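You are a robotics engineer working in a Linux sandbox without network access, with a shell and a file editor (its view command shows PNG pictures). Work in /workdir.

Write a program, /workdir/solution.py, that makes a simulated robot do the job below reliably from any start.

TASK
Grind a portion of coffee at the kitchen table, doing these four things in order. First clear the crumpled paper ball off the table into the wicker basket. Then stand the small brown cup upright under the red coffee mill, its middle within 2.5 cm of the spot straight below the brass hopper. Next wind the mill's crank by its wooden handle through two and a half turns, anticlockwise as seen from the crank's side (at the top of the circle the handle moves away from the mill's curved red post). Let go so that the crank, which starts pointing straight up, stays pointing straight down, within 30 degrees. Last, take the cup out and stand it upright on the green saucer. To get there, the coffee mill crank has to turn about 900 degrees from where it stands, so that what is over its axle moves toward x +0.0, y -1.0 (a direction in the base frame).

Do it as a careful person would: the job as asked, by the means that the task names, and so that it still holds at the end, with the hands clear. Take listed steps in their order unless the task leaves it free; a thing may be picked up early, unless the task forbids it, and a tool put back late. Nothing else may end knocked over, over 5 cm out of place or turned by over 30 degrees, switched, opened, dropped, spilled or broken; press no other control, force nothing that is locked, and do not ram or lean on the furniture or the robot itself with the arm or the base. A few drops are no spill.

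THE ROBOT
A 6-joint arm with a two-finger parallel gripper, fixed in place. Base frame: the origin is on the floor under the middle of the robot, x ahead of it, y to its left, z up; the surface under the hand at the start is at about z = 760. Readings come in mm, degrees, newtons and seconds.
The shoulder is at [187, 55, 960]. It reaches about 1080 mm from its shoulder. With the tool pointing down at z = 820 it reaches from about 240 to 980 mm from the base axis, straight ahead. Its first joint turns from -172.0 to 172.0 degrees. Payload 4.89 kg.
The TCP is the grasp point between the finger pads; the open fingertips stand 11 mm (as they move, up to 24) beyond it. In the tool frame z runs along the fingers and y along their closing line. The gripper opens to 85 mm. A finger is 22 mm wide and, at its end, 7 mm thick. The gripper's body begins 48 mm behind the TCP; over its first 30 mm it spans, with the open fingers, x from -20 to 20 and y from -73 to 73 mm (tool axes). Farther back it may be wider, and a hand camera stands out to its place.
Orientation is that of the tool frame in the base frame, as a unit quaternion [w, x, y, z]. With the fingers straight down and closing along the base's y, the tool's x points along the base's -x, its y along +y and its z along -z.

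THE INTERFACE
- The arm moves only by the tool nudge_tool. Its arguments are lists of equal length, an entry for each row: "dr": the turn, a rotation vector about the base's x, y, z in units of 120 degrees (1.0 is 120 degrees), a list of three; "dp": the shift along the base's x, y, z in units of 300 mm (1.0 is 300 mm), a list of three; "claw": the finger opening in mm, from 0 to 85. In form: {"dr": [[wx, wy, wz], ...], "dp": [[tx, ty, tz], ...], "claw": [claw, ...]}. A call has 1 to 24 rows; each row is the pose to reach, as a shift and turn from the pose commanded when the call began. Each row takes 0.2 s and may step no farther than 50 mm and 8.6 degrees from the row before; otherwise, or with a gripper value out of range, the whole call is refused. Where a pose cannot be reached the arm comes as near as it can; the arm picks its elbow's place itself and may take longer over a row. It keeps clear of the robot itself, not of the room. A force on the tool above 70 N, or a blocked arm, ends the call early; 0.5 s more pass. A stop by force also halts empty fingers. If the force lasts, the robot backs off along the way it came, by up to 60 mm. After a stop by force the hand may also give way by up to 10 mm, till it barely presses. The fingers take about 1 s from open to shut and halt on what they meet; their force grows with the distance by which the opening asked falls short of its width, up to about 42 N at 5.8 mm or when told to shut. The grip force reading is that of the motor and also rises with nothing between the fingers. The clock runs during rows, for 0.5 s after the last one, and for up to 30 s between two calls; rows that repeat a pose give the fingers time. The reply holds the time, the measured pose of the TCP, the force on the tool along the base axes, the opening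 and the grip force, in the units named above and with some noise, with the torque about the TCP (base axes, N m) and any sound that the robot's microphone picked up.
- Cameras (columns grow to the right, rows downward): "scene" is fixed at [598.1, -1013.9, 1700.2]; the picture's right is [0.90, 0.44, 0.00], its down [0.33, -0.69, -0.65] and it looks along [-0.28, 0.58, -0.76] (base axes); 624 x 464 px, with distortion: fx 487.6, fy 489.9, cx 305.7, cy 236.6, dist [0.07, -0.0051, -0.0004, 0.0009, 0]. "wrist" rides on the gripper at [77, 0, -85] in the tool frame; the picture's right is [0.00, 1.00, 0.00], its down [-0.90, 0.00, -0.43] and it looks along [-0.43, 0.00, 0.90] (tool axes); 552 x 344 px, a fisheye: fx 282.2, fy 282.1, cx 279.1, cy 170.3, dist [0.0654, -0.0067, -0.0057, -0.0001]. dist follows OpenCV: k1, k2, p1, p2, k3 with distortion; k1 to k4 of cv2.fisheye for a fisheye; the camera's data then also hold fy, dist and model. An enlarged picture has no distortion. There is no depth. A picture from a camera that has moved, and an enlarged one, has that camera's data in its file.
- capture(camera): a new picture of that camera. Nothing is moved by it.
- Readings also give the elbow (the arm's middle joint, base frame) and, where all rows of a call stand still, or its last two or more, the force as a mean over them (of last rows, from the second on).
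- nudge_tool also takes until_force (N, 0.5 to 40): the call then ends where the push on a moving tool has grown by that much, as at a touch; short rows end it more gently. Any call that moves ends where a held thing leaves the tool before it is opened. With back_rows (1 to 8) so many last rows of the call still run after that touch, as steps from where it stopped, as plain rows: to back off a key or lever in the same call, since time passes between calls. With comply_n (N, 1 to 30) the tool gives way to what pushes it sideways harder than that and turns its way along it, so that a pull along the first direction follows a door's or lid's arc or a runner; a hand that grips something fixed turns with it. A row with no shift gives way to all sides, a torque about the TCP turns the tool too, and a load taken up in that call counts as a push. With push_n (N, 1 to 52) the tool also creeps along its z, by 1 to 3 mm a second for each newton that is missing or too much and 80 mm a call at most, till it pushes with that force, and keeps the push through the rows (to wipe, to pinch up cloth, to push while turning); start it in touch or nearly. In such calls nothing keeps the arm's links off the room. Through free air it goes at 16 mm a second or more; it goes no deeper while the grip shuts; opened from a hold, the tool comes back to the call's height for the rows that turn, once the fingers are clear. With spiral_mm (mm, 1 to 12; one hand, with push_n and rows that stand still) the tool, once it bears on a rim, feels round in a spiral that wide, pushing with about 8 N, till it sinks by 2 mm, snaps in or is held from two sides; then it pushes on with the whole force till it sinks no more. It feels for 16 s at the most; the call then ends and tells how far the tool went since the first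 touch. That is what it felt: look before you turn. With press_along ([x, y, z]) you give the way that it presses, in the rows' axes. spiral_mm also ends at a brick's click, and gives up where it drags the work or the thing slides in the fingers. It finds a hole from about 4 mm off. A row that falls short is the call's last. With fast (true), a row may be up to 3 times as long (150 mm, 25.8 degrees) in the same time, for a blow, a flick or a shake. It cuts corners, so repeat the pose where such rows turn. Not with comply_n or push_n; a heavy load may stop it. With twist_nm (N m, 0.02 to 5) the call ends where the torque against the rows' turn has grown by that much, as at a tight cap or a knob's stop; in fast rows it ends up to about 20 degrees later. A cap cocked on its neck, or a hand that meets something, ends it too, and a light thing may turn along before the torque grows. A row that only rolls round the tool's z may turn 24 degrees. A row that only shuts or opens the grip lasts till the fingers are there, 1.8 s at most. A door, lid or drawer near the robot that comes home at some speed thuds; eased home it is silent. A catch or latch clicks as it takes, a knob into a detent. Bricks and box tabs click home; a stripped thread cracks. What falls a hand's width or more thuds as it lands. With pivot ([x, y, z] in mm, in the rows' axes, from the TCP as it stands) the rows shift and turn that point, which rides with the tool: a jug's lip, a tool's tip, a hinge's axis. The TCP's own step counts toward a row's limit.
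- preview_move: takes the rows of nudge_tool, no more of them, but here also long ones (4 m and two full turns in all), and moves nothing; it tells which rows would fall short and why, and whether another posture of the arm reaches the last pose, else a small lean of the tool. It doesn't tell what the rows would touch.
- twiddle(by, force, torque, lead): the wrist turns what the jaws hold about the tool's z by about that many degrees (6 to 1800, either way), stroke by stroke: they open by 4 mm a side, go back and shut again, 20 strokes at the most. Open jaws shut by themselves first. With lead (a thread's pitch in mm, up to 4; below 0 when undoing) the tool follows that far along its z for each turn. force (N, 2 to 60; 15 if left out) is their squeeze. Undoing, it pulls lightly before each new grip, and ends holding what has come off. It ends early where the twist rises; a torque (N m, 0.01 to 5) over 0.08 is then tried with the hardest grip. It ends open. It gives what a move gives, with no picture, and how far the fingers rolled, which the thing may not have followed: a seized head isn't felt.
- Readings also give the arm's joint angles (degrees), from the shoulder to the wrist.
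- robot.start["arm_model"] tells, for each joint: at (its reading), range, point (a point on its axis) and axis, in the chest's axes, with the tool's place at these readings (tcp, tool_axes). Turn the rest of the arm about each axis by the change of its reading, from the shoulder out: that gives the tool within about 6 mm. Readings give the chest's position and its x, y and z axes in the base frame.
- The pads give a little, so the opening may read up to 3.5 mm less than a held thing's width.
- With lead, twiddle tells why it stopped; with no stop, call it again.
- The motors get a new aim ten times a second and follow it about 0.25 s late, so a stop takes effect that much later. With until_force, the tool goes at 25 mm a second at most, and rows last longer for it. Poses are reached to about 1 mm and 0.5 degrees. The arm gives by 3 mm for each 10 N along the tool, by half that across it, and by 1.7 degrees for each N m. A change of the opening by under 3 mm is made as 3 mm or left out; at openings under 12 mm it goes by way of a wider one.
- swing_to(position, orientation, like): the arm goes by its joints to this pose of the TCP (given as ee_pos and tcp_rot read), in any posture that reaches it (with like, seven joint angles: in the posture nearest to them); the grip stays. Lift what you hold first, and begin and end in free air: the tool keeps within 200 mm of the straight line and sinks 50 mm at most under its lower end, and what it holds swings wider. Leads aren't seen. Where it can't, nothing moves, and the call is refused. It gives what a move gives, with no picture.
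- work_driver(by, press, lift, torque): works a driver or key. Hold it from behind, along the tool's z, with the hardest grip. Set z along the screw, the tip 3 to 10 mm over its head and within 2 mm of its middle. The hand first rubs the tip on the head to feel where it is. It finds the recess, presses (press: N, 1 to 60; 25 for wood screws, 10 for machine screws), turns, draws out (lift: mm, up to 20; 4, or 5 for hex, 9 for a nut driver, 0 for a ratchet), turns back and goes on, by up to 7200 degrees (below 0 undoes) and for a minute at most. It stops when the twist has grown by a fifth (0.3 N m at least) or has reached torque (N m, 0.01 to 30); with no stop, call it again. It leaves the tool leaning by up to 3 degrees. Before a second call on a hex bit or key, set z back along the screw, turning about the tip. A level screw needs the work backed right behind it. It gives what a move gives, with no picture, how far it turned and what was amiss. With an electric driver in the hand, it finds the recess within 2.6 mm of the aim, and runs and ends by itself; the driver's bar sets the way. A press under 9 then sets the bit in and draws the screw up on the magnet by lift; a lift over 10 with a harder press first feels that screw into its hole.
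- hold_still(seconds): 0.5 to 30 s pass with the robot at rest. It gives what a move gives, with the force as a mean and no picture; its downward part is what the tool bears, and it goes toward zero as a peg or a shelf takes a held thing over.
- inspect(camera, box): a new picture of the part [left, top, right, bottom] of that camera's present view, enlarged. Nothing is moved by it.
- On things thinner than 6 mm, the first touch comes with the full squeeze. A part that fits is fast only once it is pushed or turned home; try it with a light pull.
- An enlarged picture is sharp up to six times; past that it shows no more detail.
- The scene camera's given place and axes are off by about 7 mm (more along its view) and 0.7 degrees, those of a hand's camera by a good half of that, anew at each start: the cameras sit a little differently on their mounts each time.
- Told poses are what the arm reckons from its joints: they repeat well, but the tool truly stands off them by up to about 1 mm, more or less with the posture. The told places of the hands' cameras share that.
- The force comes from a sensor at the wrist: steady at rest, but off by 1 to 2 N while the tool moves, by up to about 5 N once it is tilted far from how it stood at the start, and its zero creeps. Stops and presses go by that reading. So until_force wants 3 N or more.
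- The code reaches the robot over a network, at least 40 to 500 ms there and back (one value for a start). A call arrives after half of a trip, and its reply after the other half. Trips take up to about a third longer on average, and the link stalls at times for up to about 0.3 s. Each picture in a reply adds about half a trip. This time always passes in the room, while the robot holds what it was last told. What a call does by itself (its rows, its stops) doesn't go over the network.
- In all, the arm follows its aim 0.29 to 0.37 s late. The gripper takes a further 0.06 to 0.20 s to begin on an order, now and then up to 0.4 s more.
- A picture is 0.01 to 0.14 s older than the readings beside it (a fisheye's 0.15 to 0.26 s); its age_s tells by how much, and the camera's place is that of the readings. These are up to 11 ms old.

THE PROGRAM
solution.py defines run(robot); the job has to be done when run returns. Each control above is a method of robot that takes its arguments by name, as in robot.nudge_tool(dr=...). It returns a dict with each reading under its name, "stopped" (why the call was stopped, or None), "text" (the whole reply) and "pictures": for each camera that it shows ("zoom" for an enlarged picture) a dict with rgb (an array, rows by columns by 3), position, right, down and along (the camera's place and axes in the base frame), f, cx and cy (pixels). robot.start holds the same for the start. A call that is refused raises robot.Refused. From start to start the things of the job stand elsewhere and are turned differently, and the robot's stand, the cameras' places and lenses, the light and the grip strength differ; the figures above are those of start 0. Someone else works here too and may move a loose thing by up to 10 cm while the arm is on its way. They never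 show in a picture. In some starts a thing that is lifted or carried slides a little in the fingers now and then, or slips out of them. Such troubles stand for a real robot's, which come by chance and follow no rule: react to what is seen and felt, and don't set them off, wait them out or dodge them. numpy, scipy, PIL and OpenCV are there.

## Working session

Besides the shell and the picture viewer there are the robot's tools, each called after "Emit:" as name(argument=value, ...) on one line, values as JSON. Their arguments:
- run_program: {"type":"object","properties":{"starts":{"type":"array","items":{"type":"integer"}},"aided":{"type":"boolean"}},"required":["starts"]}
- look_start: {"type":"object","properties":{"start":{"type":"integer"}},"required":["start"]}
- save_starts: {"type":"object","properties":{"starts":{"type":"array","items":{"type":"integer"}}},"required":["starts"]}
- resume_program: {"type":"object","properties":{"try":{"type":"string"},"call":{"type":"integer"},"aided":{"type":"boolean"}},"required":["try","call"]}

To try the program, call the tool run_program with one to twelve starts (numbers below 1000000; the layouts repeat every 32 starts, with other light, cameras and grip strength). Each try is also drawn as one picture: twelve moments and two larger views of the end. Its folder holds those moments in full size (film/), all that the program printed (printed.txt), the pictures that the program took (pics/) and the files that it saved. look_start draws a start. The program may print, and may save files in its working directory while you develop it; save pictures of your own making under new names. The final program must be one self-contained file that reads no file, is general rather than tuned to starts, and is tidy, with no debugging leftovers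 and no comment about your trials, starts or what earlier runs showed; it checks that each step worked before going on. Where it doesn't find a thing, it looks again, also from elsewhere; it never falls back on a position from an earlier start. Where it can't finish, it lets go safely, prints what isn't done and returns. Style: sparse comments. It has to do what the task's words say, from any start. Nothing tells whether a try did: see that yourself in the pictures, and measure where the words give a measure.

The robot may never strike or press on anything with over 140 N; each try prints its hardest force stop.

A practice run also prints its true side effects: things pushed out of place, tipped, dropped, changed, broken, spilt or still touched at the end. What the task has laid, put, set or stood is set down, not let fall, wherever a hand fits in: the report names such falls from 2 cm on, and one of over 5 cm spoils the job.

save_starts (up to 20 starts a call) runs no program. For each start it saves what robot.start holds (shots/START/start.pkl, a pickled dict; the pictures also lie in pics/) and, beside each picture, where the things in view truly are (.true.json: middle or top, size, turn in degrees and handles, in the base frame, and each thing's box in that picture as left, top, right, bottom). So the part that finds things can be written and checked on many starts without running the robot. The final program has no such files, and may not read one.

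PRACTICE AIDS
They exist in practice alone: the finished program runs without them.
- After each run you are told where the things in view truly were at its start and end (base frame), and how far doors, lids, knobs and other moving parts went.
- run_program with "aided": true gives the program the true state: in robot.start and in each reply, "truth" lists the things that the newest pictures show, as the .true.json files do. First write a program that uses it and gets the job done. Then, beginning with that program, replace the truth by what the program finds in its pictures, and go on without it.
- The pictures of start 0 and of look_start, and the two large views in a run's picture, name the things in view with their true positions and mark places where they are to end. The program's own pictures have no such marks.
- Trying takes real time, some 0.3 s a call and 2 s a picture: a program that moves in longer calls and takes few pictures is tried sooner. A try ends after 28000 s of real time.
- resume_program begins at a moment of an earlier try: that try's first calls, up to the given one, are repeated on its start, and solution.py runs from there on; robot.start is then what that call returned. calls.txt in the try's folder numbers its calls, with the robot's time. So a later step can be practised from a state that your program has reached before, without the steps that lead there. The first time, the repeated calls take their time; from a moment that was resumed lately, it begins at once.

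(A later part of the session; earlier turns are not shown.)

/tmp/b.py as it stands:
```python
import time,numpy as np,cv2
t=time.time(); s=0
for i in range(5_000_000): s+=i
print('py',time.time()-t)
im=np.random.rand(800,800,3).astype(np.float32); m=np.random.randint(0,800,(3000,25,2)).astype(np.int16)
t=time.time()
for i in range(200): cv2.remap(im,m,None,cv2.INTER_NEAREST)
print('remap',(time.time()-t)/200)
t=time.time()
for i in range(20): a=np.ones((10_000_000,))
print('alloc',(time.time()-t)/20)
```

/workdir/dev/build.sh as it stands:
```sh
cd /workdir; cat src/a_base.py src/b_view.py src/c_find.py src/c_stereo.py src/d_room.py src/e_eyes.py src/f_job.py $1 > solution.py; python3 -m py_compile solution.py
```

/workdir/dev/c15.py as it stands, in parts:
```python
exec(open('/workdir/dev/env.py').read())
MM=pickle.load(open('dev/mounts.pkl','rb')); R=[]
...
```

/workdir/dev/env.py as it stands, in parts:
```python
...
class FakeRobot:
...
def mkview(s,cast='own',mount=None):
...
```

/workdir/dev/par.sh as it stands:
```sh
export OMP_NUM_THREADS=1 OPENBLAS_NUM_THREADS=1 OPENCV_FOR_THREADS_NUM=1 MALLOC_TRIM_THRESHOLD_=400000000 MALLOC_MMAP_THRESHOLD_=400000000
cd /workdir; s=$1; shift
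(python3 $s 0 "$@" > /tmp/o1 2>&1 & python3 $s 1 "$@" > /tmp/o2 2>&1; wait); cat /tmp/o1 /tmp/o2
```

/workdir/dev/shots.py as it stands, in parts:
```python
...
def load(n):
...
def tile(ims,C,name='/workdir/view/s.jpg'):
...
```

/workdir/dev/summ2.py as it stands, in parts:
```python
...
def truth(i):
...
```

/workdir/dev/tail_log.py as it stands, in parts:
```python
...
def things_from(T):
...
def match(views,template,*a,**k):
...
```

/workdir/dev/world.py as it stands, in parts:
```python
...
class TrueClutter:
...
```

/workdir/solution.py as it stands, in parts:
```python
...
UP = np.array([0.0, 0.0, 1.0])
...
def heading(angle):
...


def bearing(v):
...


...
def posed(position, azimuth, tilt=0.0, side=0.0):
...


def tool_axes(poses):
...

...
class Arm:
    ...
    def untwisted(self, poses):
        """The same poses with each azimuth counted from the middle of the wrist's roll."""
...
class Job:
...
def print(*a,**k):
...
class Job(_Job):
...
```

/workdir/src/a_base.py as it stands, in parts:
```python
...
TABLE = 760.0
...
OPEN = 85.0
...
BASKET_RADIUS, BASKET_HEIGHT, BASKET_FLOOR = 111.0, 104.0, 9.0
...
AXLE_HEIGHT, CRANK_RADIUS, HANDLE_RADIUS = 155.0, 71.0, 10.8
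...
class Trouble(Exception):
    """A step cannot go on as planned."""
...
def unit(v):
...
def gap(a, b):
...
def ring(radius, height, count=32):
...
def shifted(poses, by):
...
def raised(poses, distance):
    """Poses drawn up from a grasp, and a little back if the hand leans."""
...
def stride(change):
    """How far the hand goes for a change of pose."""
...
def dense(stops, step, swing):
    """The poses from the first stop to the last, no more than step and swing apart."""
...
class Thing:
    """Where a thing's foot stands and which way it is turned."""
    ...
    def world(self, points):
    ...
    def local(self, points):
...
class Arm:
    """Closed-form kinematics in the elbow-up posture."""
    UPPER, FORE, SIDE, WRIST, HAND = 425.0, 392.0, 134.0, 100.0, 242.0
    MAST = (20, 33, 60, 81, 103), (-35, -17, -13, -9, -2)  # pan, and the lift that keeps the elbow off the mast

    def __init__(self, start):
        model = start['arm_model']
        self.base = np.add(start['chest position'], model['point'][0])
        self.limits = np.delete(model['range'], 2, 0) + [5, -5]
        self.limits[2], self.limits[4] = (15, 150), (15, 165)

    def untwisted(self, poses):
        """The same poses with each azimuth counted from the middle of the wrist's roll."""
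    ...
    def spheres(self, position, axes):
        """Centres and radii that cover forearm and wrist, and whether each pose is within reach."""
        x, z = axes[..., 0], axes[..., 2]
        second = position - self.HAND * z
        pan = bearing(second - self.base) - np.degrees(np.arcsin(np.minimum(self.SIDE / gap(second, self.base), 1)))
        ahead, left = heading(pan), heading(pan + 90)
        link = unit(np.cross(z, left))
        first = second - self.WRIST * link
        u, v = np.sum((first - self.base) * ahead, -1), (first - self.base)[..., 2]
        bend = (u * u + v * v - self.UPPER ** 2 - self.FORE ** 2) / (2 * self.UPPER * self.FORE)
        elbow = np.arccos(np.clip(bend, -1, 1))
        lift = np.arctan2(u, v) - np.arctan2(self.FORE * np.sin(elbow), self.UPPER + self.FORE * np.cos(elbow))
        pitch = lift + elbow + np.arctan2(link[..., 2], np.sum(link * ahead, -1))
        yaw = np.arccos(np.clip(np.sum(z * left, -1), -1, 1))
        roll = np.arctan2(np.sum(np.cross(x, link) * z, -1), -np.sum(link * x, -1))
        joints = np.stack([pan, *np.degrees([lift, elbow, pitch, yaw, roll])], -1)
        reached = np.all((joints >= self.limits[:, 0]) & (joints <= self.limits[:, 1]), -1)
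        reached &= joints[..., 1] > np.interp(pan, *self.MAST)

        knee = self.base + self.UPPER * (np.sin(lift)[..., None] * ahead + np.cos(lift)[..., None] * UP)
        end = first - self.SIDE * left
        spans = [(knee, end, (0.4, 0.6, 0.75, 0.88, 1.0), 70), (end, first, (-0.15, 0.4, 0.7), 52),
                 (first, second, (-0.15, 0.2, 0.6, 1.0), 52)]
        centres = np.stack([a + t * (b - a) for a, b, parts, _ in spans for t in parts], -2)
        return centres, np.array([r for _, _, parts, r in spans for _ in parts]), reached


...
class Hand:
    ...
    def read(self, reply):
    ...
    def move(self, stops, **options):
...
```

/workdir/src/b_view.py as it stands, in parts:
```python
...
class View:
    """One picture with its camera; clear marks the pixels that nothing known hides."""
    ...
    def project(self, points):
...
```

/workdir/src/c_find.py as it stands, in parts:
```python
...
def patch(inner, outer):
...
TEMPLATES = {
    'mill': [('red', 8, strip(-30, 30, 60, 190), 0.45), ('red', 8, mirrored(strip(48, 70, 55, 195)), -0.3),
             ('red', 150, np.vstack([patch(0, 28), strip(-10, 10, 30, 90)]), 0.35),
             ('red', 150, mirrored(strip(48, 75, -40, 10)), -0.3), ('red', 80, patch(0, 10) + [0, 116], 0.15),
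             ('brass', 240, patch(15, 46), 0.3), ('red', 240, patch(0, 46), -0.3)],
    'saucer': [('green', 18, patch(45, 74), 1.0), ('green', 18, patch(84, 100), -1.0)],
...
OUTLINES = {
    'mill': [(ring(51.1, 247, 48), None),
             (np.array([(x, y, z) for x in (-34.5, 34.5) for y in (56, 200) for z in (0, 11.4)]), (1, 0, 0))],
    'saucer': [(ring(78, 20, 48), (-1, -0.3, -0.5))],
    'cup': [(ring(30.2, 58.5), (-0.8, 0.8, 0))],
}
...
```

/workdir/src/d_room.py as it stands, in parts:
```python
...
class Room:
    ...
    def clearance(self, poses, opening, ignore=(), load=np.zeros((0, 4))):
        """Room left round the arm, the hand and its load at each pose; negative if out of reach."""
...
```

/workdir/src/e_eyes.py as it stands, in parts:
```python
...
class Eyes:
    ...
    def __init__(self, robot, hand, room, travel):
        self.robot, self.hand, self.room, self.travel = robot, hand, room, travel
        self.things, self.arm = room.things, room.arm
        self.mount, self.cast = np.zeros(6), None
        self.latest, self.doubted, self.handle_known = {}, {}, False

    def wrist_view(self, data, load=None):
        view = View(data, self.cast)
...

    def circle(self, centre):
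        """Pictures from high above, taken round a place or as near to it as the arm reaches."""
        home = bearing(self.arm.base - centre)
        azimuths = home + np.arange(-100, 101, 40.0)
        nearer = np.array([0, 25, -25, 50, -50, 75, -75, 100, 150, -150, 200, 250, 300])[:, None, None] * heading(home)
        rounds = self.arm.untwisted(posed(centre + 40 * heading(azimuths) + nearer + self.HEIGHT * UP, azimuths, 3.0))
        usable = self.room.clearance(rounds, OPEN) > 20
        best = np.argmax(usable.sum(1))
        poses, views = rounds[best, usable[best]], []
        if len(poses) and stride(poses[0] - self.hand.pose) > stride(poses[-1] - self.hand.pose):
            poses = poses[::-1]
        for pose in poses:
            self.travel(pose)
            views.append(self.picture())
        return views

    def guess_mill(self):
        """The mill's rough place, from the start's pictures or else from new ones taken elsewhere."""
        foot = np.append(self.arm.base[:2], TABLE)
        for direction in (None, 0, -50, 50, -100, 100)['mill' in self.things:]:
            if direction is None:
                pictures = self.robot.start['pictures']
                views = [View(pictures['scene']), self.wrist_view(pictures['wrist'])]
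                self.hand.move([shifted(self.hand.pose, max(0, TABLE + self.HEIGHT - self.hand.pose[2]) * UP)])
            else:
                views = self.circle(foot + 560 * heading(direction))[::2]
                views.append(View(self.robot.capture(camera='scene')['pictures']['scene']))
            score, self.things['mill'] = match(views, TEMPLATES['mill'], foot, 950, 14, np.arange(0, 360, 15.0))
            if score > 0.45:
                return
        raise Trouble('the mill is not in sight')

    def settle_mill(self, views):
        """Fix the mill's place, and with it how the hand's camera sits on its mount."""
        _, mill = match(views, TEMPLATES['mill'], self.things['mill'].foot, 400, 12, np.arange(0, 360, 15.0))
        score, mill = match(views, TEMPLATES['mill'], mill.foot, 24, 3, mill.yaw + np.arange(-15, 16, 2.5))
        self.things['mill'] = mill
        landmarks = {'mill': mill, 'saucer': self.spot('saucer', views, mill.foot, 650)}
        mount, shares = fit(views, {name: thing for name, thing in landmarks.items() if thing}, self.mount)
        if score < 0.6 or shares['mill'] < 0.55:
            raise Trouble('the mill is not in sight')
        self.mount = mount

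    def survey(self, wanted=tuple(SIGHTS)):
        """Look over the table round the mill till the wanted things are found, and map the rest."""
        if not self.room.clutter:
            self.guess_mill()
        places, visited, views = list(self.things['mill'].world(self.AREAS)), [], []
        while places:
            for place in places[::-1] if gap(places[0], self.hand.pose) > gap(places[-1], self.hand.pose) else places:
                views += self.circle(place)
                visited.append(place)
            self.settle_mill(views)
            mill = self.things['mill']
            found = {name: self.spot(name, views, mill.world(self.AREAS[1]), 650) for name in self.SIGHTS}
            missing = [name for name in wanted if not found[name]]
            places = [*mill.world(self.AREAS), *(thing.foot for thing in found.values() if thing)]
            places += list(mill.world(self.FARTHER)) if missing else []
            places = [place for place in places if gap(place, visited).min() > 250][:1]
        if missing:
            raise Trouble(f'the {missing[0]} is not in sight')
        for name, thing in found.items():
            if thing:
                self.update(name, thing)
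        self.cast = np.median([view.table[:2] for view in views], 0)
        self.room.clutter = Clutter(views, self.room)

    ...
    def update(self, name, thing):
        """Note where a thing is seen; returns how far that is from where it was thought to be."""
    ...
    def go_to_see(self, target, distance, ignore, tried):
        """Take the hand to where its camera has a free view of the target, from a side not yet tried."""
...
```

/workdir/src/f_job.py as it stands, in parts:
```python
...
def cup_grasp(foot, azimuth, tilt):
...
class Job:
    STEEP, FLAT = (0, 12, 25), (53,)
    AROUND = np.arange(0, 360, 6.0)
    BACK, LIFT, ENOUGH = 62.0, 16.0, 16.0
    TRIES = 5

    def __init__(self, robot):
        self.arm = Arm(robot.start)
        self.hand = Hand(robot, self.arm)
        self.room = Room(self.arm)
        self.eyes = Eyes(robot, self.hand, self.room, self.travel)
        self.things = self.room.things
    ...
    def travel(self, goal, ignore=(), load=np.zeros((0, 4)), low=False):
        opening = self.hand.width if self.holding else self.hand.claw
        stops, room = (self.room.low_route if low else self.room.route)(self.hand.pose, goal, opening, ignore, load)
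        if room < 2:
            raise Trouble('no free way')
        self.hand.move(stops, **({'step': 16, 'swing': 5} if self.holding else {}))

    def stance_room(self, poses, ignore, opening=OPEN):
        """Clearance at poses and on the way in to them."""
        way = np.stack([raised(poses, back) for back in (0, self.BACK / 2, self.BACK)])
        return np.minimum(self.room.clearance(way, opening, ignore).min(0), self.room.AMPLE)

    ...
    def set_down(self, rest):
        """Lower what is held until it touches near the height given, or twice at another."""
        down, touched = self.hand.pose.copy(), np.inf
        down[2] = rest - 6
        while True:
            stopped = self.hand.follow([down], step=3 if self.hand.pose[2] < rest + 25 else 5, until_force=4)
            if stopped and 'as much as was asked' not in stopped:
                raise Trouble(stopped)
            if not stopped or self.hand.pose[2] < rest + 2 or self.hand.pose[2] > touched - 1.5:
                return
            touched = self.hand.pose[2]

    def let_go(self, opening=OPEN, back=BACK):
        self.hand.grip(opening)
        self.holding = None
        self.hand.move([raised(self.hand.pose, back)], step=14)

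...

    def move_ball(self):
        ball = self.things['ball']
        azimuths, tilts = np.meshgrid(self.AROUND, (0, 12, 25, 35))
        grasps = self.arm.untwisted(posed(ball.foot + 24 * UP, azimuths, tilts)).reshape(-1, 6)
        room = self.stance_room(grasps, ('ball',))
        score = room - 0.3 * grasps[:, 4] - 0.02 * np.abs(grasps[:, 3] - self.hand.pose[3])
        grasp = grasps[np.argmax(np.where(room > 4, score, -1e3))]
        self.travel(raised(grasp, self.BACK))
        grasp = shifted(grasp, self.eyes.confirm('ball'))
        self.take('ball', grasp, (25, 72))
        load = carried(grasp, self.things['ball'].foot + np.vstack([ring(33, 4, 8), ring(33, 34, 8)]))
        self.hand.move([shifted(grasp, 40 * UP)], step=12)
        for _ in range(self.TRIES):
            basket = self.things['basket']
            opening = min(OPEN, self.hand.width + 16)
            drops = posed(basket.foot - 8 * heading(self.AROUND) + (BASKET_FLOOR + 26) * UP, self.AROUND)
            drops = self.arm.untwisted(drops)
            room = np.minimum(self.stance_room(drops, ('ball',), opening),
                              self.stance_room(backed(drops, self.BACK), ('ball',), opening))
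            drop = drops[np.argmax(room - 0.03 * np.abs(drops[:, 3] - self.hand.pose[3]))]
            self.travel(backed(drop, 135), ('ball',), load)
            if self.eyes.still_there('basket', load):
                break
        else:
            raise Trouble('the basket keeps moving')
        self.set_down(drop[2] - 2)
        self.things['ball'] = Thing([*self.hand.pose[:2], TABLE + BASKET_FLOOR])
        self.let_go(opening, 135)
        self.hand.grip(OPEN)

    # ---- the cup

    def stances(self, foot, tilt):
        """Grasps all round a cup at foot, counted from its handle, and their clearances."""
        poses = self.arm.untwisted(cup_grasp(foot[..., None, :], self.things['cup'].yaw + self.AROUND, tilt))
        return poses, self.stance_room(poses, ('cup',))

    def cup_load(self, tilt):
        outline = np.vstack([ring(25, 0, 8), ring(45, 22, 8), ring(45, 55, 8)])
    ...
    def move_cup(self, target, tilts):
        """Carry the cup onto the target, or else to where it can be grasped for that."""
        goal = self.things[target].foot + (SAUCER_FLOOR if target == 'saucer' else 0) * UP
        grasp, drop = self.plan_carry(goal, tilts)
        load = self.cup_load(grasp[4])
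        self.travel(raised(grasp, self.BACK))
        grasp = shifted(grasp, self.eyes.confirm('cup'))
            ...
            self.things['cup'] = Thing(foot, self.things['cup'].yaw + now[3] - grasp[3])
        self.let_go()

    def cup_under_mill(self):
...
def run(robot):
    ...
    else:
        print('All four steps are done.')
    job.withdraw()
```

View /workdir/runs/026_start18/film.png

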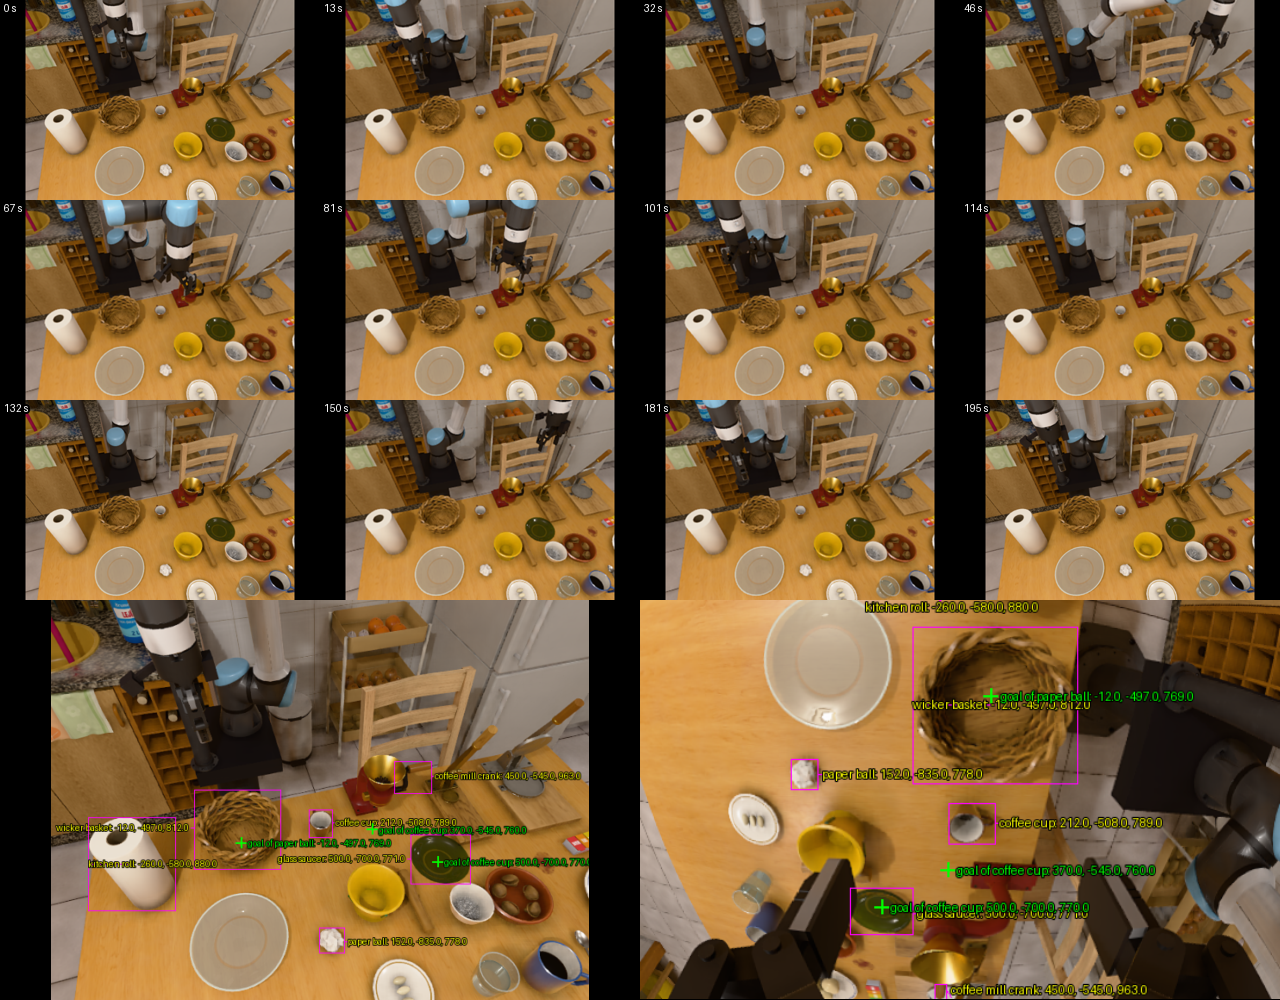

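```bash
cd /workdir && ls dev/*.py | head -50 >/dev/null; grep -l preview dev/*.py runs/*/solution.py 2>/dev/null | head; cat > dev/tail_prev.py <<'E'

def run(robot):
    job=Job(robot); h=job.hand; arm=job.arm
    print(robot.start['arm_model'])
    def preview(path):
        spin = Rotation.from_matrix(tool_axes(path) @ tool_axes(h.pose).T).as_rotvec(degrees=True)
        return robot.preview_move(dp=((path - h.pose)[:, :3] / 300).tolist(), dr=(spin / 120).tolist(), claw=[85] * len(path))
    b0=bearing(h.pose[:3]-arm.base)
    for r,z in ((500,1190),(600,1190),(700,1190),(600,850)):
        bs=np.linspace(b0,-150,12)
        P=arm.base*[1,1,0]+r*heading(bs)+z*UP
        path=arm.untwisted(posed(P,bs+165))
        rep=preview(path); print(r,z,np.round(bs),{k:v for k,v in rep.items() if k not in('pictures','truth')})
E
sh dev/build.sh dev/tail_prev.py
```

```text
runs/003_start0/solution.py
runs/021_start6/solution.py
runs/022_start0/solution.py
runs/022_start6/solution.py
```

Emit:
run_program(starts=[18], aided=true)

```text
start 18: the program ran to its end; ended at 0 s after 4 calls; force stops 0; side effects: none; picture: runs/027_start18/film.png
truly, at the start (base frame, mm): paper ball middle [152.0, -835.0, 778.0], turned -44.0 degrees; wicker basket middle [-12.0, -497.0, 812.0], turned -71.0 degrees; coffee cup middle [212.0, -508.0, 789.0], turned 99.0 degrees; spot under the coffee mill top [370.0, -545.0, 760.0], turned 0.0 degrees; coffee mill crank middle [450.0, -545.0, 963.0], turned to 0.0 degrees (shut 0.0, open 360.0); glass saucer middle [500.0, -700.0, 771.0], turned 0.0 degrees
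truly, at the end (base frame, mm): paper ball middle [152.0, -835.0, 778.0], turned -44.0 degrees; wicker basket middle [-12.0, -497.0, 812.0], turned -71.0 degrees; coffee cup middle [212.0, -508.0, 789.0], turned 99.0 degrees; spot under the coffee mill top [370.0, -545.0, 760.0], turned 0.0 degrees; coffee mill crank middle [450.0, -545.0, 963.0], turned to 0.0 degrees (shut 0.0, open 360.0); glass saucer middle [500.0, -700.0, 771.0], turned 0.0 degrees
truly, parts that move: coffee mill crank turns from 0 (shut) to 360 (open) degrees: 0 at the start, 0 to 0 on the way, 0 at the end
], [-0.9559, 0.2937, 0.0], [0.2937, 0.9559, 0.0003], [0.0014, -0.0001, -1.0]], 'slides': [False, False, False, False, False, False, False], 'tcp': [63.9, -444.7, 241.5], 'tool_axes': [[-1.0, 0.0002, -0.0014], [0.0002, 1.0, -0.0001], [0.0014, -0.0001, -1.0]]}
500 1190 [ -89.  -95. -100. -106. -111. -117. -122. -128. -133. -139. -144. -150.] {'stopped': None, 'text': "would fall short: row 3, 4, 5, 6, 7, 8, 9, 10, 11, 12 (row 3: the arm would meet the robot's body; short by 12.0 mm and 1.0 degrees; another posture of the arm reaches the last pose)", 'would fall short': "row 3, 4, 5, 6, 7, 8, 9, 10, 11, 12 (row 3: the arm would meet the robot's body; short by 12.0 mm and 1.0 degrees; another posture of the arm reaches the last pose)"}
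600 1190 [ -89.  -95. -100. -106. -111. -117. -122. -128. -133. -139. -144. -150.] {'stopped': None, 'text': "would fall short: row 3, 4, 5, 6, 7, 8, 9, 10, 11, 12 (row 3: the arm would meet the robot's body; short by 7.0 mm and 1.0 degrees; no clear posture reaches the last pose from here; it does with the tool turned by [-13.0, 8.0, 0.0] degrees about the base axes)", 'would fall short': "row 3, 4, 5, 6, 7, 8, 9, 10, 11, 12 (row 3: the arm would meet the robot's body; short by 7.0 mm and 1.0 degrees; no clear posture reaches the last pose from here; it does with the tool turned by [-13.0, 8.0, 0.0] degrees about the base axes)"}
700 1190 [ -89.  -95. -100. -106. -111. -117. -122. -128. -133. -139. -144. -150.] {'stopped': None, 'text': "would fall short: row 4, 5, 6, 7, 8, 9, 10, 11, 12 (row 4: the arm would meet the robot's body; short by 70.0 mm and 6.0 degrees; no clear posture reaches the last pose from here; it does with the tool turned by [-29.0, -8.0, 0.0] degrees about the base axes)", 'would fall short': "row 4, 5, 6, 7, 8, 9, 10, 11, 12 (row 4: the arm would meet the robot's body; short by 70.0 mm and 6.0 degrees; no clear posture reaches the last pose from here; it does with the tool turned by [-29.0, -8.0, 0.0] degrees about the base axes)"}
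600 850 [ -89.  -95. -100. -106. -111. -117. -122. -128. -133. -139. -144. -150.] {'stopped': None, 'text': "would fall short: row 3, 4, 5, 6, 7, 8, 9, 10, 11, 12 (row 3: the arm would meet the robot's body; short by 41.0 mm and 4.0 degrees; no clear posture reaches the last pose from here)", 'would fall short': "row 3, 4, 5, 6, 7, 8, 9, 10, 11, 12 (row 3: the arm would meet the robot's body; short by 41.0 mm and 4.0 degrees; no clear posture reaches the last pose from here)"}
```

```bash
cd /workdir && cat > dev/tail_prev.py <<'E'

def joints_of(self,poses):
    position,axes=poses[...,:3],tool_axes(poses)
    x, z = axes[..., 0], axes[..., 2]
    second = position - self.HAND * z
    pan = bearing(second - self.base) - np.degrees(np.arcsin(np.minimum(self.SIDE / gap(second, self.base), 1)))
    ahead, left = heading(pan), heading(pan + 90)
    link = unit(np.cross(z, left))
    first = second - self.WRIST * link
    u, v = np.sum((first - self.base) * ahead, -1), (first - self.base)[..., 2]
    bend = (u * u + v * v - self.UPPER ** 2 - self.FORE ** 2) / (2 * self.UPPER * self.FORE)
    elbow = np.arccos(np.clip(bend, -1, 1))
    lift = np.arctan2(u, v) - np.arctan2(self.FORE * np.sin(elbow), self.UPPER + self.FORE * np.cos(elbow))
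    return np.stack([pan,np.degrees(lift),np.degrees(elbow)],-1)
def run(robot):
    import re
    job=Job(robot); h=job.hand; arm=job.arm
    print(arm.base)
    def preview(path):
        spin = Rotation.from_matrix(tool_axes(path) @ tool_axes(h.pose).T).as_rotvec(degrees=True)
        return robot.preview_move(dp=((path - h.pose)[:, :3] / 300).tolist(), dr=(spin / 120).tolist(), claw=[85] * len(path))
    for r,z in ((380,1190),(420,1190),(460,1190),(500,1190),(600,1190),(700,1190),(760,1190),(380,820),(450,820),(520,820),(600,820),(700,820),(800,820),(850,820)):
        bs=np.linspace(-108,-125,24)+np.degrees(np.arcsin(134/r))
        P=arm.base*[1,1,0]+r*heading(bs)+z*UP
        path=arm.untwisted(posed(P,bs+165))
        t=preview(path)['text']; m=re.search(r'\(row (\d+): ([^;]*)',t)
        print(r,z,np.round(joints_of(arm,path[int(m.group(1))-1]),1) if m else t, m and m.group(2)[-20:])
E
sh dev/build.sh dev/tail_prev.py
```

```text
(no output)
```

Emit:
run_program(starts=[18], aided=true)

```text
start 18: the program ran to its end; ended at 1 s after 14 calls; force stops 0; side effects: none; picture: runs/028_start18/film.png
truly, at the start (base frame, mm): paper ball middle [152.0, -835.0, 778.0], turned -44.0 degrees; wicker basket middle [-12.0, -497.0, 812.0], turned -71.0 degrees; coffee cup middle [212.0, -508.0, 789.0], turned 99.0 degrees; spot under the coffee mill top [370.0, -545.0, 760.0], turned 0.0 degrees; coffee mill crank middle [450.0, -545.0, 963.0], turned to 0.0 degrees (shut 0.0, open 360.0); glass saucer middle [500.0, -700.0, 771.0], turned 0.0 degrees
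truly, at the end (base frame, mm): paper ball middle [152.0, -835.0, 778.0], turned -44.0 degrees; wicker basket middle [-12.0, -497.0, 812.0], turned -71.0 degrees; coffee cup middle [212.0, -508.0, 789.0], turned 99.0 degrees; spot under the coffee mill top [370.0, -545.0, 760.0], turned 0.0 degrees; coffee mill crank middle [450.0, -545.0, 963.0], turned to 0.0 degrees (shut 0.0, open 360.0); glass saucer middle [500.0, -700.0, 771.0], turned 0.0 degrees
truly, parts that move: coffee mill crank turns from 0 (shut) to 360 (open) degrees: 0 at the start, 0 to 0 on the way, 0 at the end
[6.0e+01 1.0e-01 9.6e+02]
380 1190 [-108.   -17.9   98. ] eet the robot's body
420 1190 [-108.   -12.2   93.9] eet the robot's body
460 1190 [-114.7   -6.6   89.3] eet the robot's body
500 1190 [-115.4   -1.    84.1] eet the robot's body
600 1190 [-113.2   13.2   68.2] eet the robot's body
700 1190 [-111.7   29.4   45.6] eet the robot's body
760 1190 [-119.1   43.3   22.2] eet the robot's body
380 820 [-108.     4.3  140.9] eet the robot's body
450 820 [-115.4   12.7  130.2] eet the robot's body
520 820 [-109.5   20.2  119.1] eet the robot's body
600 820 [-111.    28.4  105.5] eet the robot's body
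700 820 [-116.1   39.1   86.4] eet the robot's body
800 820 every row is in reach None
850 820 every row is in reach None
```

```bash
cd /workdir && python3 - <<'E'
s=open('dev/tail_prev.py').read()
s=s[:s.index("    for r,z in")]+'''    def fk(pan,lift,elbow):
        a,b=np.radians(lift),np.radians(lift+elbow)
        u=425*np.sin(a)+392*np.sin(b)+100; v=425*np.cos(a)+392*np.cos(b)-242
        P=arm.base+u*heading(pan)+134*heading(pan+90)+v*UP
        return arm.untwisted(posed(P,pan+180))
    out=[]
    for lift in range(-36,61,3):
        elbow=float(np.clip(100-lift,30,135)); row=[lift]
        for sign in (-1,1):
            lo=-15.; why=''
            for step in (7,0.5):
                pans=lo+sign*step*np.arange(0,21)
                path=np.vstack([fk(np.array([-60.]),10,90),fk(np.array([-15.]),lift,elbow),fk(pans,lift,elbow)])
                t=preview(path)['text']; m=re.search(r'\\(row (\\d+): ([^;]*)',t)
                if not m: lo=pans[-1]; why='none'; break
                k=int(m.group(1))-3; why=m.group(2)[-8:]
                if k<1: lo=np.nan; break
                lo=pans[k-1]
            row+=[lo,why]
        out.append(row)
    print(joints_of(arm,fk(np.array([-60.]),10,90)))
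    print(' | '.join(' '.join(str(x) for x in r if x!="t's body") for r in out))
'''
open('dev/tail_prev.py','w').write(s)
E
sh dev/build.sh dev/tail_prev.py
```

```text
(no output)
```

Emit:
run_program(starts=[18,6], aided=true)

```text
start 18: the program ran to its end; ended at 7 s after 124 calls; force stops 0; side effects: none; picture: runs/029_start18/film.png
truly, at the start (base frame, mm): paper ball middle [152.0, -835.0, 778.0], turned -44.0 degrees; wicker basket middle [-12.0, -497.0, 812.0], turned -71.0 degrees; coffee cup middle [212.0, -508.0, 789.0], turned 99.0 degrees; spot under the coffee mill top [370.0, -545.0, 760.0], turned 0.0 degrees; coffee mill crank middle [450.0, -545.0, 963.0], turned to 0.0 degrees (shut 0.0, open 360.0); glass saucer middle [500.0, -700.0, 771.0], turned 0.0 degrees
truly, at the end (base frame, mm): paper ball middle [152.0, -835.0, 778.0], turned -44.0 degrees; wicker basket middle [-12.0, -497.0, 812.0], turned -71.0 degrees; coffee cup middle [212.0, -508.0, 789.0], turned 99.0 degrees; spot under the coffee mill top [370.0, -545.0, 760.0], turned 0.0 degrees; coffee mill crank middle [450.0, -545.0, 963.0], turned to 0.0 degrees (shut 0.0, open 360.0); glass saucer middle [500.0, -700.0, 771.0], turned 0.0 degrees
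truly, parts that move: coffee mill crank turns from 0 (shut) to 360 (open) degrees: 0 at the start, 0 to 0 on the way, 0 at the end
[6.0e+01 1.0e-01 9.6e+02]
[[-60.  10.  90.]]
-36 nan 28.5 | -33 -114.0 29.5 | -30 -111.0 30.5 | -27 -109.5 31.5 | -24 -108.5 33.0 | -21 -107.5 36.0 | -18 -106.5 42.5 | -15 -106.0 nan | -12 -107.5 nan | -9 -110.0 nan | -6 nan nan | -3 nan nan | 0 -114.5 nan | 3 -114.5 nan | 6 -114.5 nan | 9 -114.5 nan | 12 -114.5 125.0 none | 15 -110.5 125.0 none | 18 -108.5 125.0 none | 21 -108.5 125.0 none | 24 -109.5 125.0 none | 27 -110.5 125.0 none | 30 -111.5 125.0 none | 33 -112.5 125.0 none | 36 -113.5 nan | 39 -115.0 nan | 42 -117.0 nan | 45 nan nan | 48 nan nan | 51 nan nan | 54 nan 123.5 | 57 nan 123.5 | 60 nan 123.5

start 6: the program ran to its end; ended at 15 s after 66 calls; force stops 0; side effects: none; picture: runs/029_start6/film.png
truly, at the start (base frame, mm): paper ball middle [589.0, 500.0, 778.0], turned -63.0 degrees; wicker basket middle [441.0, 201.0, 812.0], turned -137.0 degrees; coffee cup middle [376.0, 504.0, 789.0], turned -149.0 degrees; spot under the coffee mill top [265.0, 506.0, 760.0], turned 135.0 degrees; coffee mill crank middle [209.0, 562.0, 963.0], turned to 0.0 degrees (shut 0.0, open 360.0); glass saucer middle [283.0, 707.0, 771.0], turned 135.0 degrees; nutcracker lever middle [57.0, 665.0, 950.0], turned to 0.0 degrees (shut 0.0, open 76.0)
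truly, at the end (base frame, mm): paper ball middle [589.0, 500.0, 778.0], turned -63.0 degrees; wicker basket middle [441.0, 201.0, 812.0], turned -137.0 degrees; coffee cup middle [376.0, 504.0, 789.0], turned -149.0 degrees; spot under the coffee mill top [265.0, 506.0, 760.0], turned 135.0 degrees; coffee mill crank middle [209.0, 562.0, 963.0], turned to 0.0 degrees (shut 0.0, open 360.0); glass saucer middle [283.0, 707.0, 771.0], turned 135.0 degrees; nutcracker lever middle [57.0, 665.0, 950.0], turned to 0.0 degrees (shut 0.0, open 76.0)
truly, parts that move: coffee mill crank turns from 0 (shut) to 360 (open) degrees: 0 at the start, 0 to 0 on the way, 0 at the end; nutcracker lever turns from 0 (shut) to 76 (open) degrees: 0 at the start, 0 to 0 on the way, 0 at the end
[ 60.    0.  960.1]
[[-60.  10.  90.]]
-36 nan nan | -33 nan nan | -30 nan nan | -27 nan nan | -24 nan nan | -21 nan nan | -18 nan nan | -15 nan nan | -12 nan nan | -9 nan nan | -6 nan nan | -3 nan nan | 0 nan nan | 3 nan nan | 6 nan nan | 9 nan nan | 12 nan nan | 15 nan nan | 18 nan nan | 21 nan nan | 24 nan nan | 27 nan nan | 30 nan nan | 33 nan nan | 36 nan nan | 39 nan nan | 42 nan nan | 45 nan nan | 48 nan nan | 51 nan nan | 54 nan nan | 57 nan nan | 60 nan nan
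```

```bash
cd /workdir && cat dev/plan_test.py | head -70; ls shots/0; python3 /tmp/b.py
```

```text
import sys,pickle,time; sys.path.insert(0,'/workdir/dev')
from summ2 import truth
for f in ('src/a_base.py','src/d_room.py','dev/world.py','src/f_job.py'): exec(open('/workdir/'+f).read())
np.set_printoptions(linewidth=250,suppress=True)
class Eyes:
    def __init__(s,*a): pass
def job_for(i):
    class R: start=pickle.load(open(f'/workdir/shots/{i}/start.pkl','rb'))
    j=Job(R); j.things.update(things_from(truth(i))); j.room.clutter=TrueClutter(j.things['mill']); del j.things['ball']; return j
def carry(j,target,tilts):
    m=j.things['mill']; out=''
    for k in range(3):
        goal=j.things[target].foot+(10 if target=='saucer' else 0)*UP
        try: g,d=j.plan_carry(goal,tilts)
        except Trouble: return out+' FAIL'
        st=j.staged; room=min(j.stance_room(g,('cup',)),j.stance_room(d,('cup',)),handle_room(g[3]-j.things['cup'].yaw,g[4]))
        foot=d[:3]-cup_grasp(np.zeros(3),d[3],d[4])[:3]; c=j.things['cup']
        out+=f' [t{g[4]:.0f} az{(g[3]-m.yaw)%360:.0f} d{wrap(g[3]-c.yaw):.0f} -> {m.local(foot)[:2].round().astype(int)} az{(d[3]-m.yaw)%360:.0f} room {room:.0f}]'
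        j.things['cup']=Thing(foot,c.yaw+d[3]-g[3])
        if not st: return out
    return out+' LOOP'
if __name__=='__main__':
  for i in map(int,sys.argv[1:]):
    j=job_for(i); t=time.time()
    print(i,carry(j,'mill',j.FLAT)); j.room.crank=900
    print('    ',carry(j,'saucer',j.STEEP),f'{time.time()-t:.1f}s',flush=True)
pics
start.pkl
py 1.3086049556732178
remap 0.005096597671508789
alloc 0.13480710983276367
```

```bash
cd /workdir && python3 - <<'E'
p='src/a_base.py'; s=open(p).read()
s=s.replace('''    MAST = (20, 33, 60, 81, 103), (-35, -17, -13, -9, -2)  # pan, and the lift that keeps the elbow off the mast
''','''    # The upper arm stays off the robot's mast with this least lift for a pan, and this least pan for a lift.
    LEAST_LIFT = (20, 33, 60, 81, 103), (-35, -17, -13, -9, -2)
    LEAST_PAN = (-30, -15, -6, 11, 17, 22, 42, 50), (-109, -104, -112, -112, -106.5, -106.5, -115, -122)
''')
s=s.replace('''        reached &= joints[..., 1] > np.interp(pan, *self.MAST)
''','''        reached &= (joints[..., 1] > np.interp(pan, *self.LEAST_LIFT)) & (pan > np.interp(joints[..., 1], *self.LEAST_PAN))
''')
open(p,'w').write(s)

p='src/e_eyes.py'; s=open(p).read()
a=s.index("    def circle("); b=s.index("    def settle_mill")
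s=s[:a]+'''    def circle(self, centre):
        """Pictures from high above, taken round a place or as near to it as the arm reaches."""
        shifts = np.pad(30 * patch(0, 10), ((0, 0), (0, 1)))
        azimuths = bearing(self.arm.base - centre) + np.arange(-100, 101, 40.0)
        rounds = posed(centre + shifts[:, None] + 40 * heading(azimuths) + self.HEIGHT * UP, azimuths, 3.0)
        rounds = self.arm.untwisted(rounds)
        usable = self.room.clearance(rounds, OPEN) > 20
        best = np.argmax(usable.sum(1) - np.linalg.norm(shifts, axis=1) / 100)
        poses, views = rounds[best, usable[best]], []
        if len(poses) and stride(poses[0] - self.hand.pose) > stride(poses[-1] - self.hand.pose):
            poses = poses[::-1]
        for pose in poses:
            self.travel(pose)
            views.append(self.picture())
        return views

    def guess_mill(self):
        """The mill's rough place, from the start's pictures or else from new ones taken elsewhere."""
        foot, start = np.append(self.arm.base[:2], TABLE), self.robot.start
        for swing in self.searches:
            if swing is None:
                views = [View(start['pictures']['scene']), self.wrist_view(start['pictures']['wrist'])]
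                self.hand.move([shifted(self.hand.pose, max(0, TABLE + self.HEIGHT - self.hand.pose[2]) * UP)])
            else:
                views = self.circle(foot + 600 * heading(bearing(start['ee_pos'] - foot) + swing))[::2]
                views.append(View(self.robot.capture(camera='scene')['pictures']['scene']))
            score, mill = match(views, TEMPLATES['mill'], foot, 950, 14, np.arange(0, 360, 15.0))
            if score > 0.45:
                self.things['mill'] = mill
                return
        raise Trouble('the mill is not in sight')

'''+s[b:]
s=s.replace('''        self.things['mill'] = mill
        landmarks''','''        self.things['mill'] = mill
        landmarks''')
s=s.replace('''        if score < 0.6 or shares['mill'] < 0.55:
            raise''','''        if score < 0.6 or shares['mill'] < 0.55:
            del self.things['mill']
            raise''')
s=s.replace('''        if not self.room.clutter:
            self.guess_mill()''','''        if 'mill' not in self.things:
            self.guess_mill()''')
s=s.replace('''        self.latest, self.doubted, self.handle_known = {}, {}, False
''','''        self.latest, self.doubted, self.handle_known = {}, {}, False
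        self.searches = iter((None, 0, -30, 30, 0))
''')
open(p,'w').write(s)

p='src/f_job.py'; s=open(p).read()
a=s.index("        for _ in range(self.TRIES):\n            basket"); b=s.index("    # ---- the cup")
s=s[:a]+'''        opening = min(OPEN, self.hand.width + 16)
        for _ in range(self.TRIES):
            drop = self.basket_drop(opening)
            self.travel(shifted(drop, self.ABOVE * UP), ('ball',), load)
            if self.eyes.still_there('basket', load):
                break
        else:
            raise Trouble('the basket keeps moving')
        self.set_down(drop[2] - 2)
        self.things['ball'] = Thing([*self.hand.pose[:2], TABLE + BASKET_FLOOR])
        self.let_go(opening, shifted(drop, self.ABOVE * UP))
        self.hand.grip(OPEN)

'''+s[b:]
s=s.replace('''    def move_ball(self):''','''    def basket_drop(self, opening):
        """The pose that sets the ball on the basket's floor with most room on the way down."""
        shifts = np.vstack([ring(0, 0, 1), ring(12, 0, 6), ring(28, 0, 8)])[:, None, None]
        azimuths, tilts = np.meshgrid(self.AROUND[::2], (0, 9, 18))
        foot = self.things['basket'].foot + (BASKET_FLOOR + 26) * UP
        drops = self.arm.untwisted(posed(foot + shifts, azimuths, tilts)).reshape(-1, 6)
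        way = np.stack([shifted(drops, height * UP) for height in np.linspace(0, self.ABOVE, 4)])
        room = np.minimum(self.room.clearance(way, opening, ('ball',)).min(0), 22)
        score = room - 0.2 * drops[:, 4] - 0.1 * gap(drops, foot) - 0.02 * np.abs(drops[:, 3] - self.hand.pose[3])
        if room.max() < 2:
            raise Trouble('no way into the basket')
        return drops[np.argmax(np.where(room > 2, score, -1e3))]

    def move_ball(self):''')
s=s.replace('''    def let_go(self, opening=OPEN, back=BACK):
        self.hand.grip(opening)
        self.holding = None
        self.hand.move([raised(self.hand.pose, back)], step=14)''','''    def let_go(self, opening, way_out):
        self.hand.grip(opening)
        self.holding = None
        self.hand.move([way_out], step=14)''')
s=s.replace("        self.let_go()\n","        self.let_go(OPEN, raised(self.hand.pose, self.BACK))\n")
s=s.replace("BACK, LIFT, ENOUGH = 62.0, 16.0, 16.0","BACK, ABOVE, LIFT, ENOUGH = 62.0, 135.0, 16.0, 16.0")
s=s.replace('''    def stance_room(self, poses, ignore, opening=OPEN):''','''    def stance_room(self, poses, ignore):''').replace("self.room.clearance(way, opening, ignore).min(0), self.room.AMPLE","self.room.clearance(way, OPEN, ignore).min(0), self.room.AMPLE")
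open(p,'w').write(s)
E
cat > dev/sim.py <<'E'
# kinematic dry run of the planner on true layouts
exec(open('/workdir/dev/env.py').read())
from summ2 import truth
_Eyes,_Hand,_Job=Eyes,Hand,Job
OUT=[];W={};J=[]
class Hand(_Hand):
    def follow(s,stops,step=35.,swing=8.,**o):
        j=J[0]; path=dense([s.pose,*stops],8,4)
        if 'until_force' in o and j.holding: path=path[path[:,2]>=path[-1,2]+6-1e-6]; path=np.vstack([path,path[-1]])
        ok=j.arm.spheres(path[:,:3],tool_axes(path))[2]
        if not ok[ok.argmax():].all() or not ok.any(): OUT.append('UNREACH')
        s.pose=path[-1]; s.measured=s.pose.copy()
    def grip(s,o):
        s.claw=o; s.width={12:21.,17:35.,28:35.,42:60. if J[0].want=='cup' else 42.,53:60.}.get(round(o),o); return s.width
class Eyes(_Eyes):
    def picture(s,load=None): return None
    def survey(s):
        s.things['mill']=m=W['mill']; s.hand.move([shifted(s.hand.pose, max(0, TABLE + s.HEIGHT - s.hand.pose[2]) * UP)])
        places=list(m.world(s.AREAS)); o=[]
        for place in places[::-1] if gap(places[0], s.hand.pose) > gap(places[-1], s.hand.pose) else places:
            n=len(s.circle(place)); o.append(f'{n}:{gap(s.hand.pose,place):.0f}')
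        OUT.append(' '.join(o)); s.things.update(W); s.room.clutter=TrueClutter(m)
    def look(s,name):
        h,d,_,_=s.SIGHTS[name]; s.go_to_see(s.things[name].foot+h*UP,d,name,[]); return s.things[name]
    def confirm(s,name): return np.zeros(3)
    def still_there(s,name,load): return True
    def read_crank(s):
        t=[]
        for _ in range(2): s.go_to_see(s.things['mill'].world(np.array([110, 0, AXLE_HEIGHT])), 200, 'crank', t)
class Job(_Job):
    want=None
    def __init__(s,r): J[:]=[s]; super().__init__(r)
    def take(s,name,g,w):
        s.want=name; super().take(name,g,w); s.want=None; m=s.things['mill']
        OUT.append(f'[{name[0]} t{g[4]:.0f} az{(g[3]-m.yaw)%360:.0f} r{s.stance_room(g,(name,)):.0f}')
    def set_down(s,rest):
        super().set_down(rest); p=s.hand.pose; m=s.things['mill']
        at=m.local(p[:3]-cup_grasp(np.zeros(3),p[3],p[4])[:3]) if s.holding=='cup' else p[:3]-s.things['basket'].foot
        OUT.append(f'{at[0]:.0f},{at[1]:.0f} t{p[4]:.0f} r{s.room.clearance(p,62 if s.holding=="cup" else 51,(s.holding,)):.0f}]')
    def travel(s,goal,ignore=(),load=np.zeros((0,4)),low=False):
        opening = s.hand.width if s.holding else s.hand.claw
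        stops, room = (s.room.low_route if low else s.room.route)(s.hand.pose, goal, opening, ignore, load)
        if room<8: OUT.append(f'way{room:.0f}')
        if low: 
            top=max(x[2] for x in stops)-TABLE-41
            if top>45: OUT.append(f'high{top:.0f}')
        if room < 2: raise Trouble('no free way')
        s.hand.move(stops)
def print(*a): OUT.append(' '.join(map(str,a)).replace('All four steps are done.','ok'))
import builtins
half=int(sys.argv[1]); ns=[int(x) for x in sys.argv[2:]] or range(32)
for n in list(ns)[half::2]:
    OUT.clear(); W.clear(); W.update(things_from(truth(n))); t=time.time()
    run(FakeRobot(pickle.load(open(f'/workdir/shots/{n}/start.pkl','rb'))))
    builtins.print(n,' '.join(OUT),f'{time.time()-t:.0f}s',flush=True)
E
timeout 570 sh dev/par.sh dev/sim.py 18 0 16 6
```

```text
18 6:80 6:40 6:40 [b t0 az168 r28 28,0 t9 r5] [c t53 az243 r24 0,0 t53 r18] [c t53 az225 r18 -100,-40 t53 r30] [c t12 az219 r28 high49 130,-155 t12 r18] ok 35s
16 6:40 6:40 6:40 [b t0 az180 r28 20,20 t0 r9] [c t53 az250 r27 0,0 t53 r18] [c t53 az220 r18 -100,-40 t53 r38] [c t12 az226 r28 high49 130,-155 t12 r18] ok 35s
0 6:52 6:40 6:40 [b t0 az36 r28 -6,-10 t0 r14] [c t12 az273 r16 -60,-40 t12 r10] [c t53 az225 r11 0,0 t53 r18] [c t53 az225 r18 -40,-40 t53 r17] [c t25 az225 r20 high48 130,-155 t25 r17] ok 32s
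6 6:40 6:40 6:40 [b t0 az177 r28 -6,10 t0 r14] [c t12 az232 r20 -100,-20 t12 r29] [c t53 az232 r28 0,0 t53 r18] [c t53 az220 r18 -60,-60 t53 r33] [c t12 az208 r20 high49 129,-155 t12 r18] ok 45s
```

```bash
cd /workdir && cat > /tmp/t.py <<'E'
exec(open('/workdir/dev/env.py').read())
ims=[]
for run_,k,name in (('026_start0',38,'saucer'),('026_start16',37,'saucer'),('026_start16',26,'cup'),('026_start0',28,'cup'),('026_start0',22,'basket'),('026_start0',34,'cup')):
    d=pickle.load(open(f'runs/{run_}/shots.pkl','rb')); s=d['shots'][k]; v=mkview(s); T=things_from(s['truth'])
    im=(v.rgb*(0.55+0.45*v.clear[...,None])).astype(np.uint8).copy()
    if name in OUTLINES:
        for p in v.project(T[name].world(OUTLINES[name][0][0])): cv2.circle(im,tuple(int(x) for x in p),1,(255,0,0),-1)
    ims.append(im)
tile(ims,2)
E
export OMP_NUM_THREADS=1 OPENBLAS_NUM_THREADS=1 OPENCV_FOR_THREADS_NUM=1; python3 /tmp/t.py; (sh dev/par.sh dev/sim.py > /tmp/sim_all.txt 2>&1 &)
```

```text
(no output)
```

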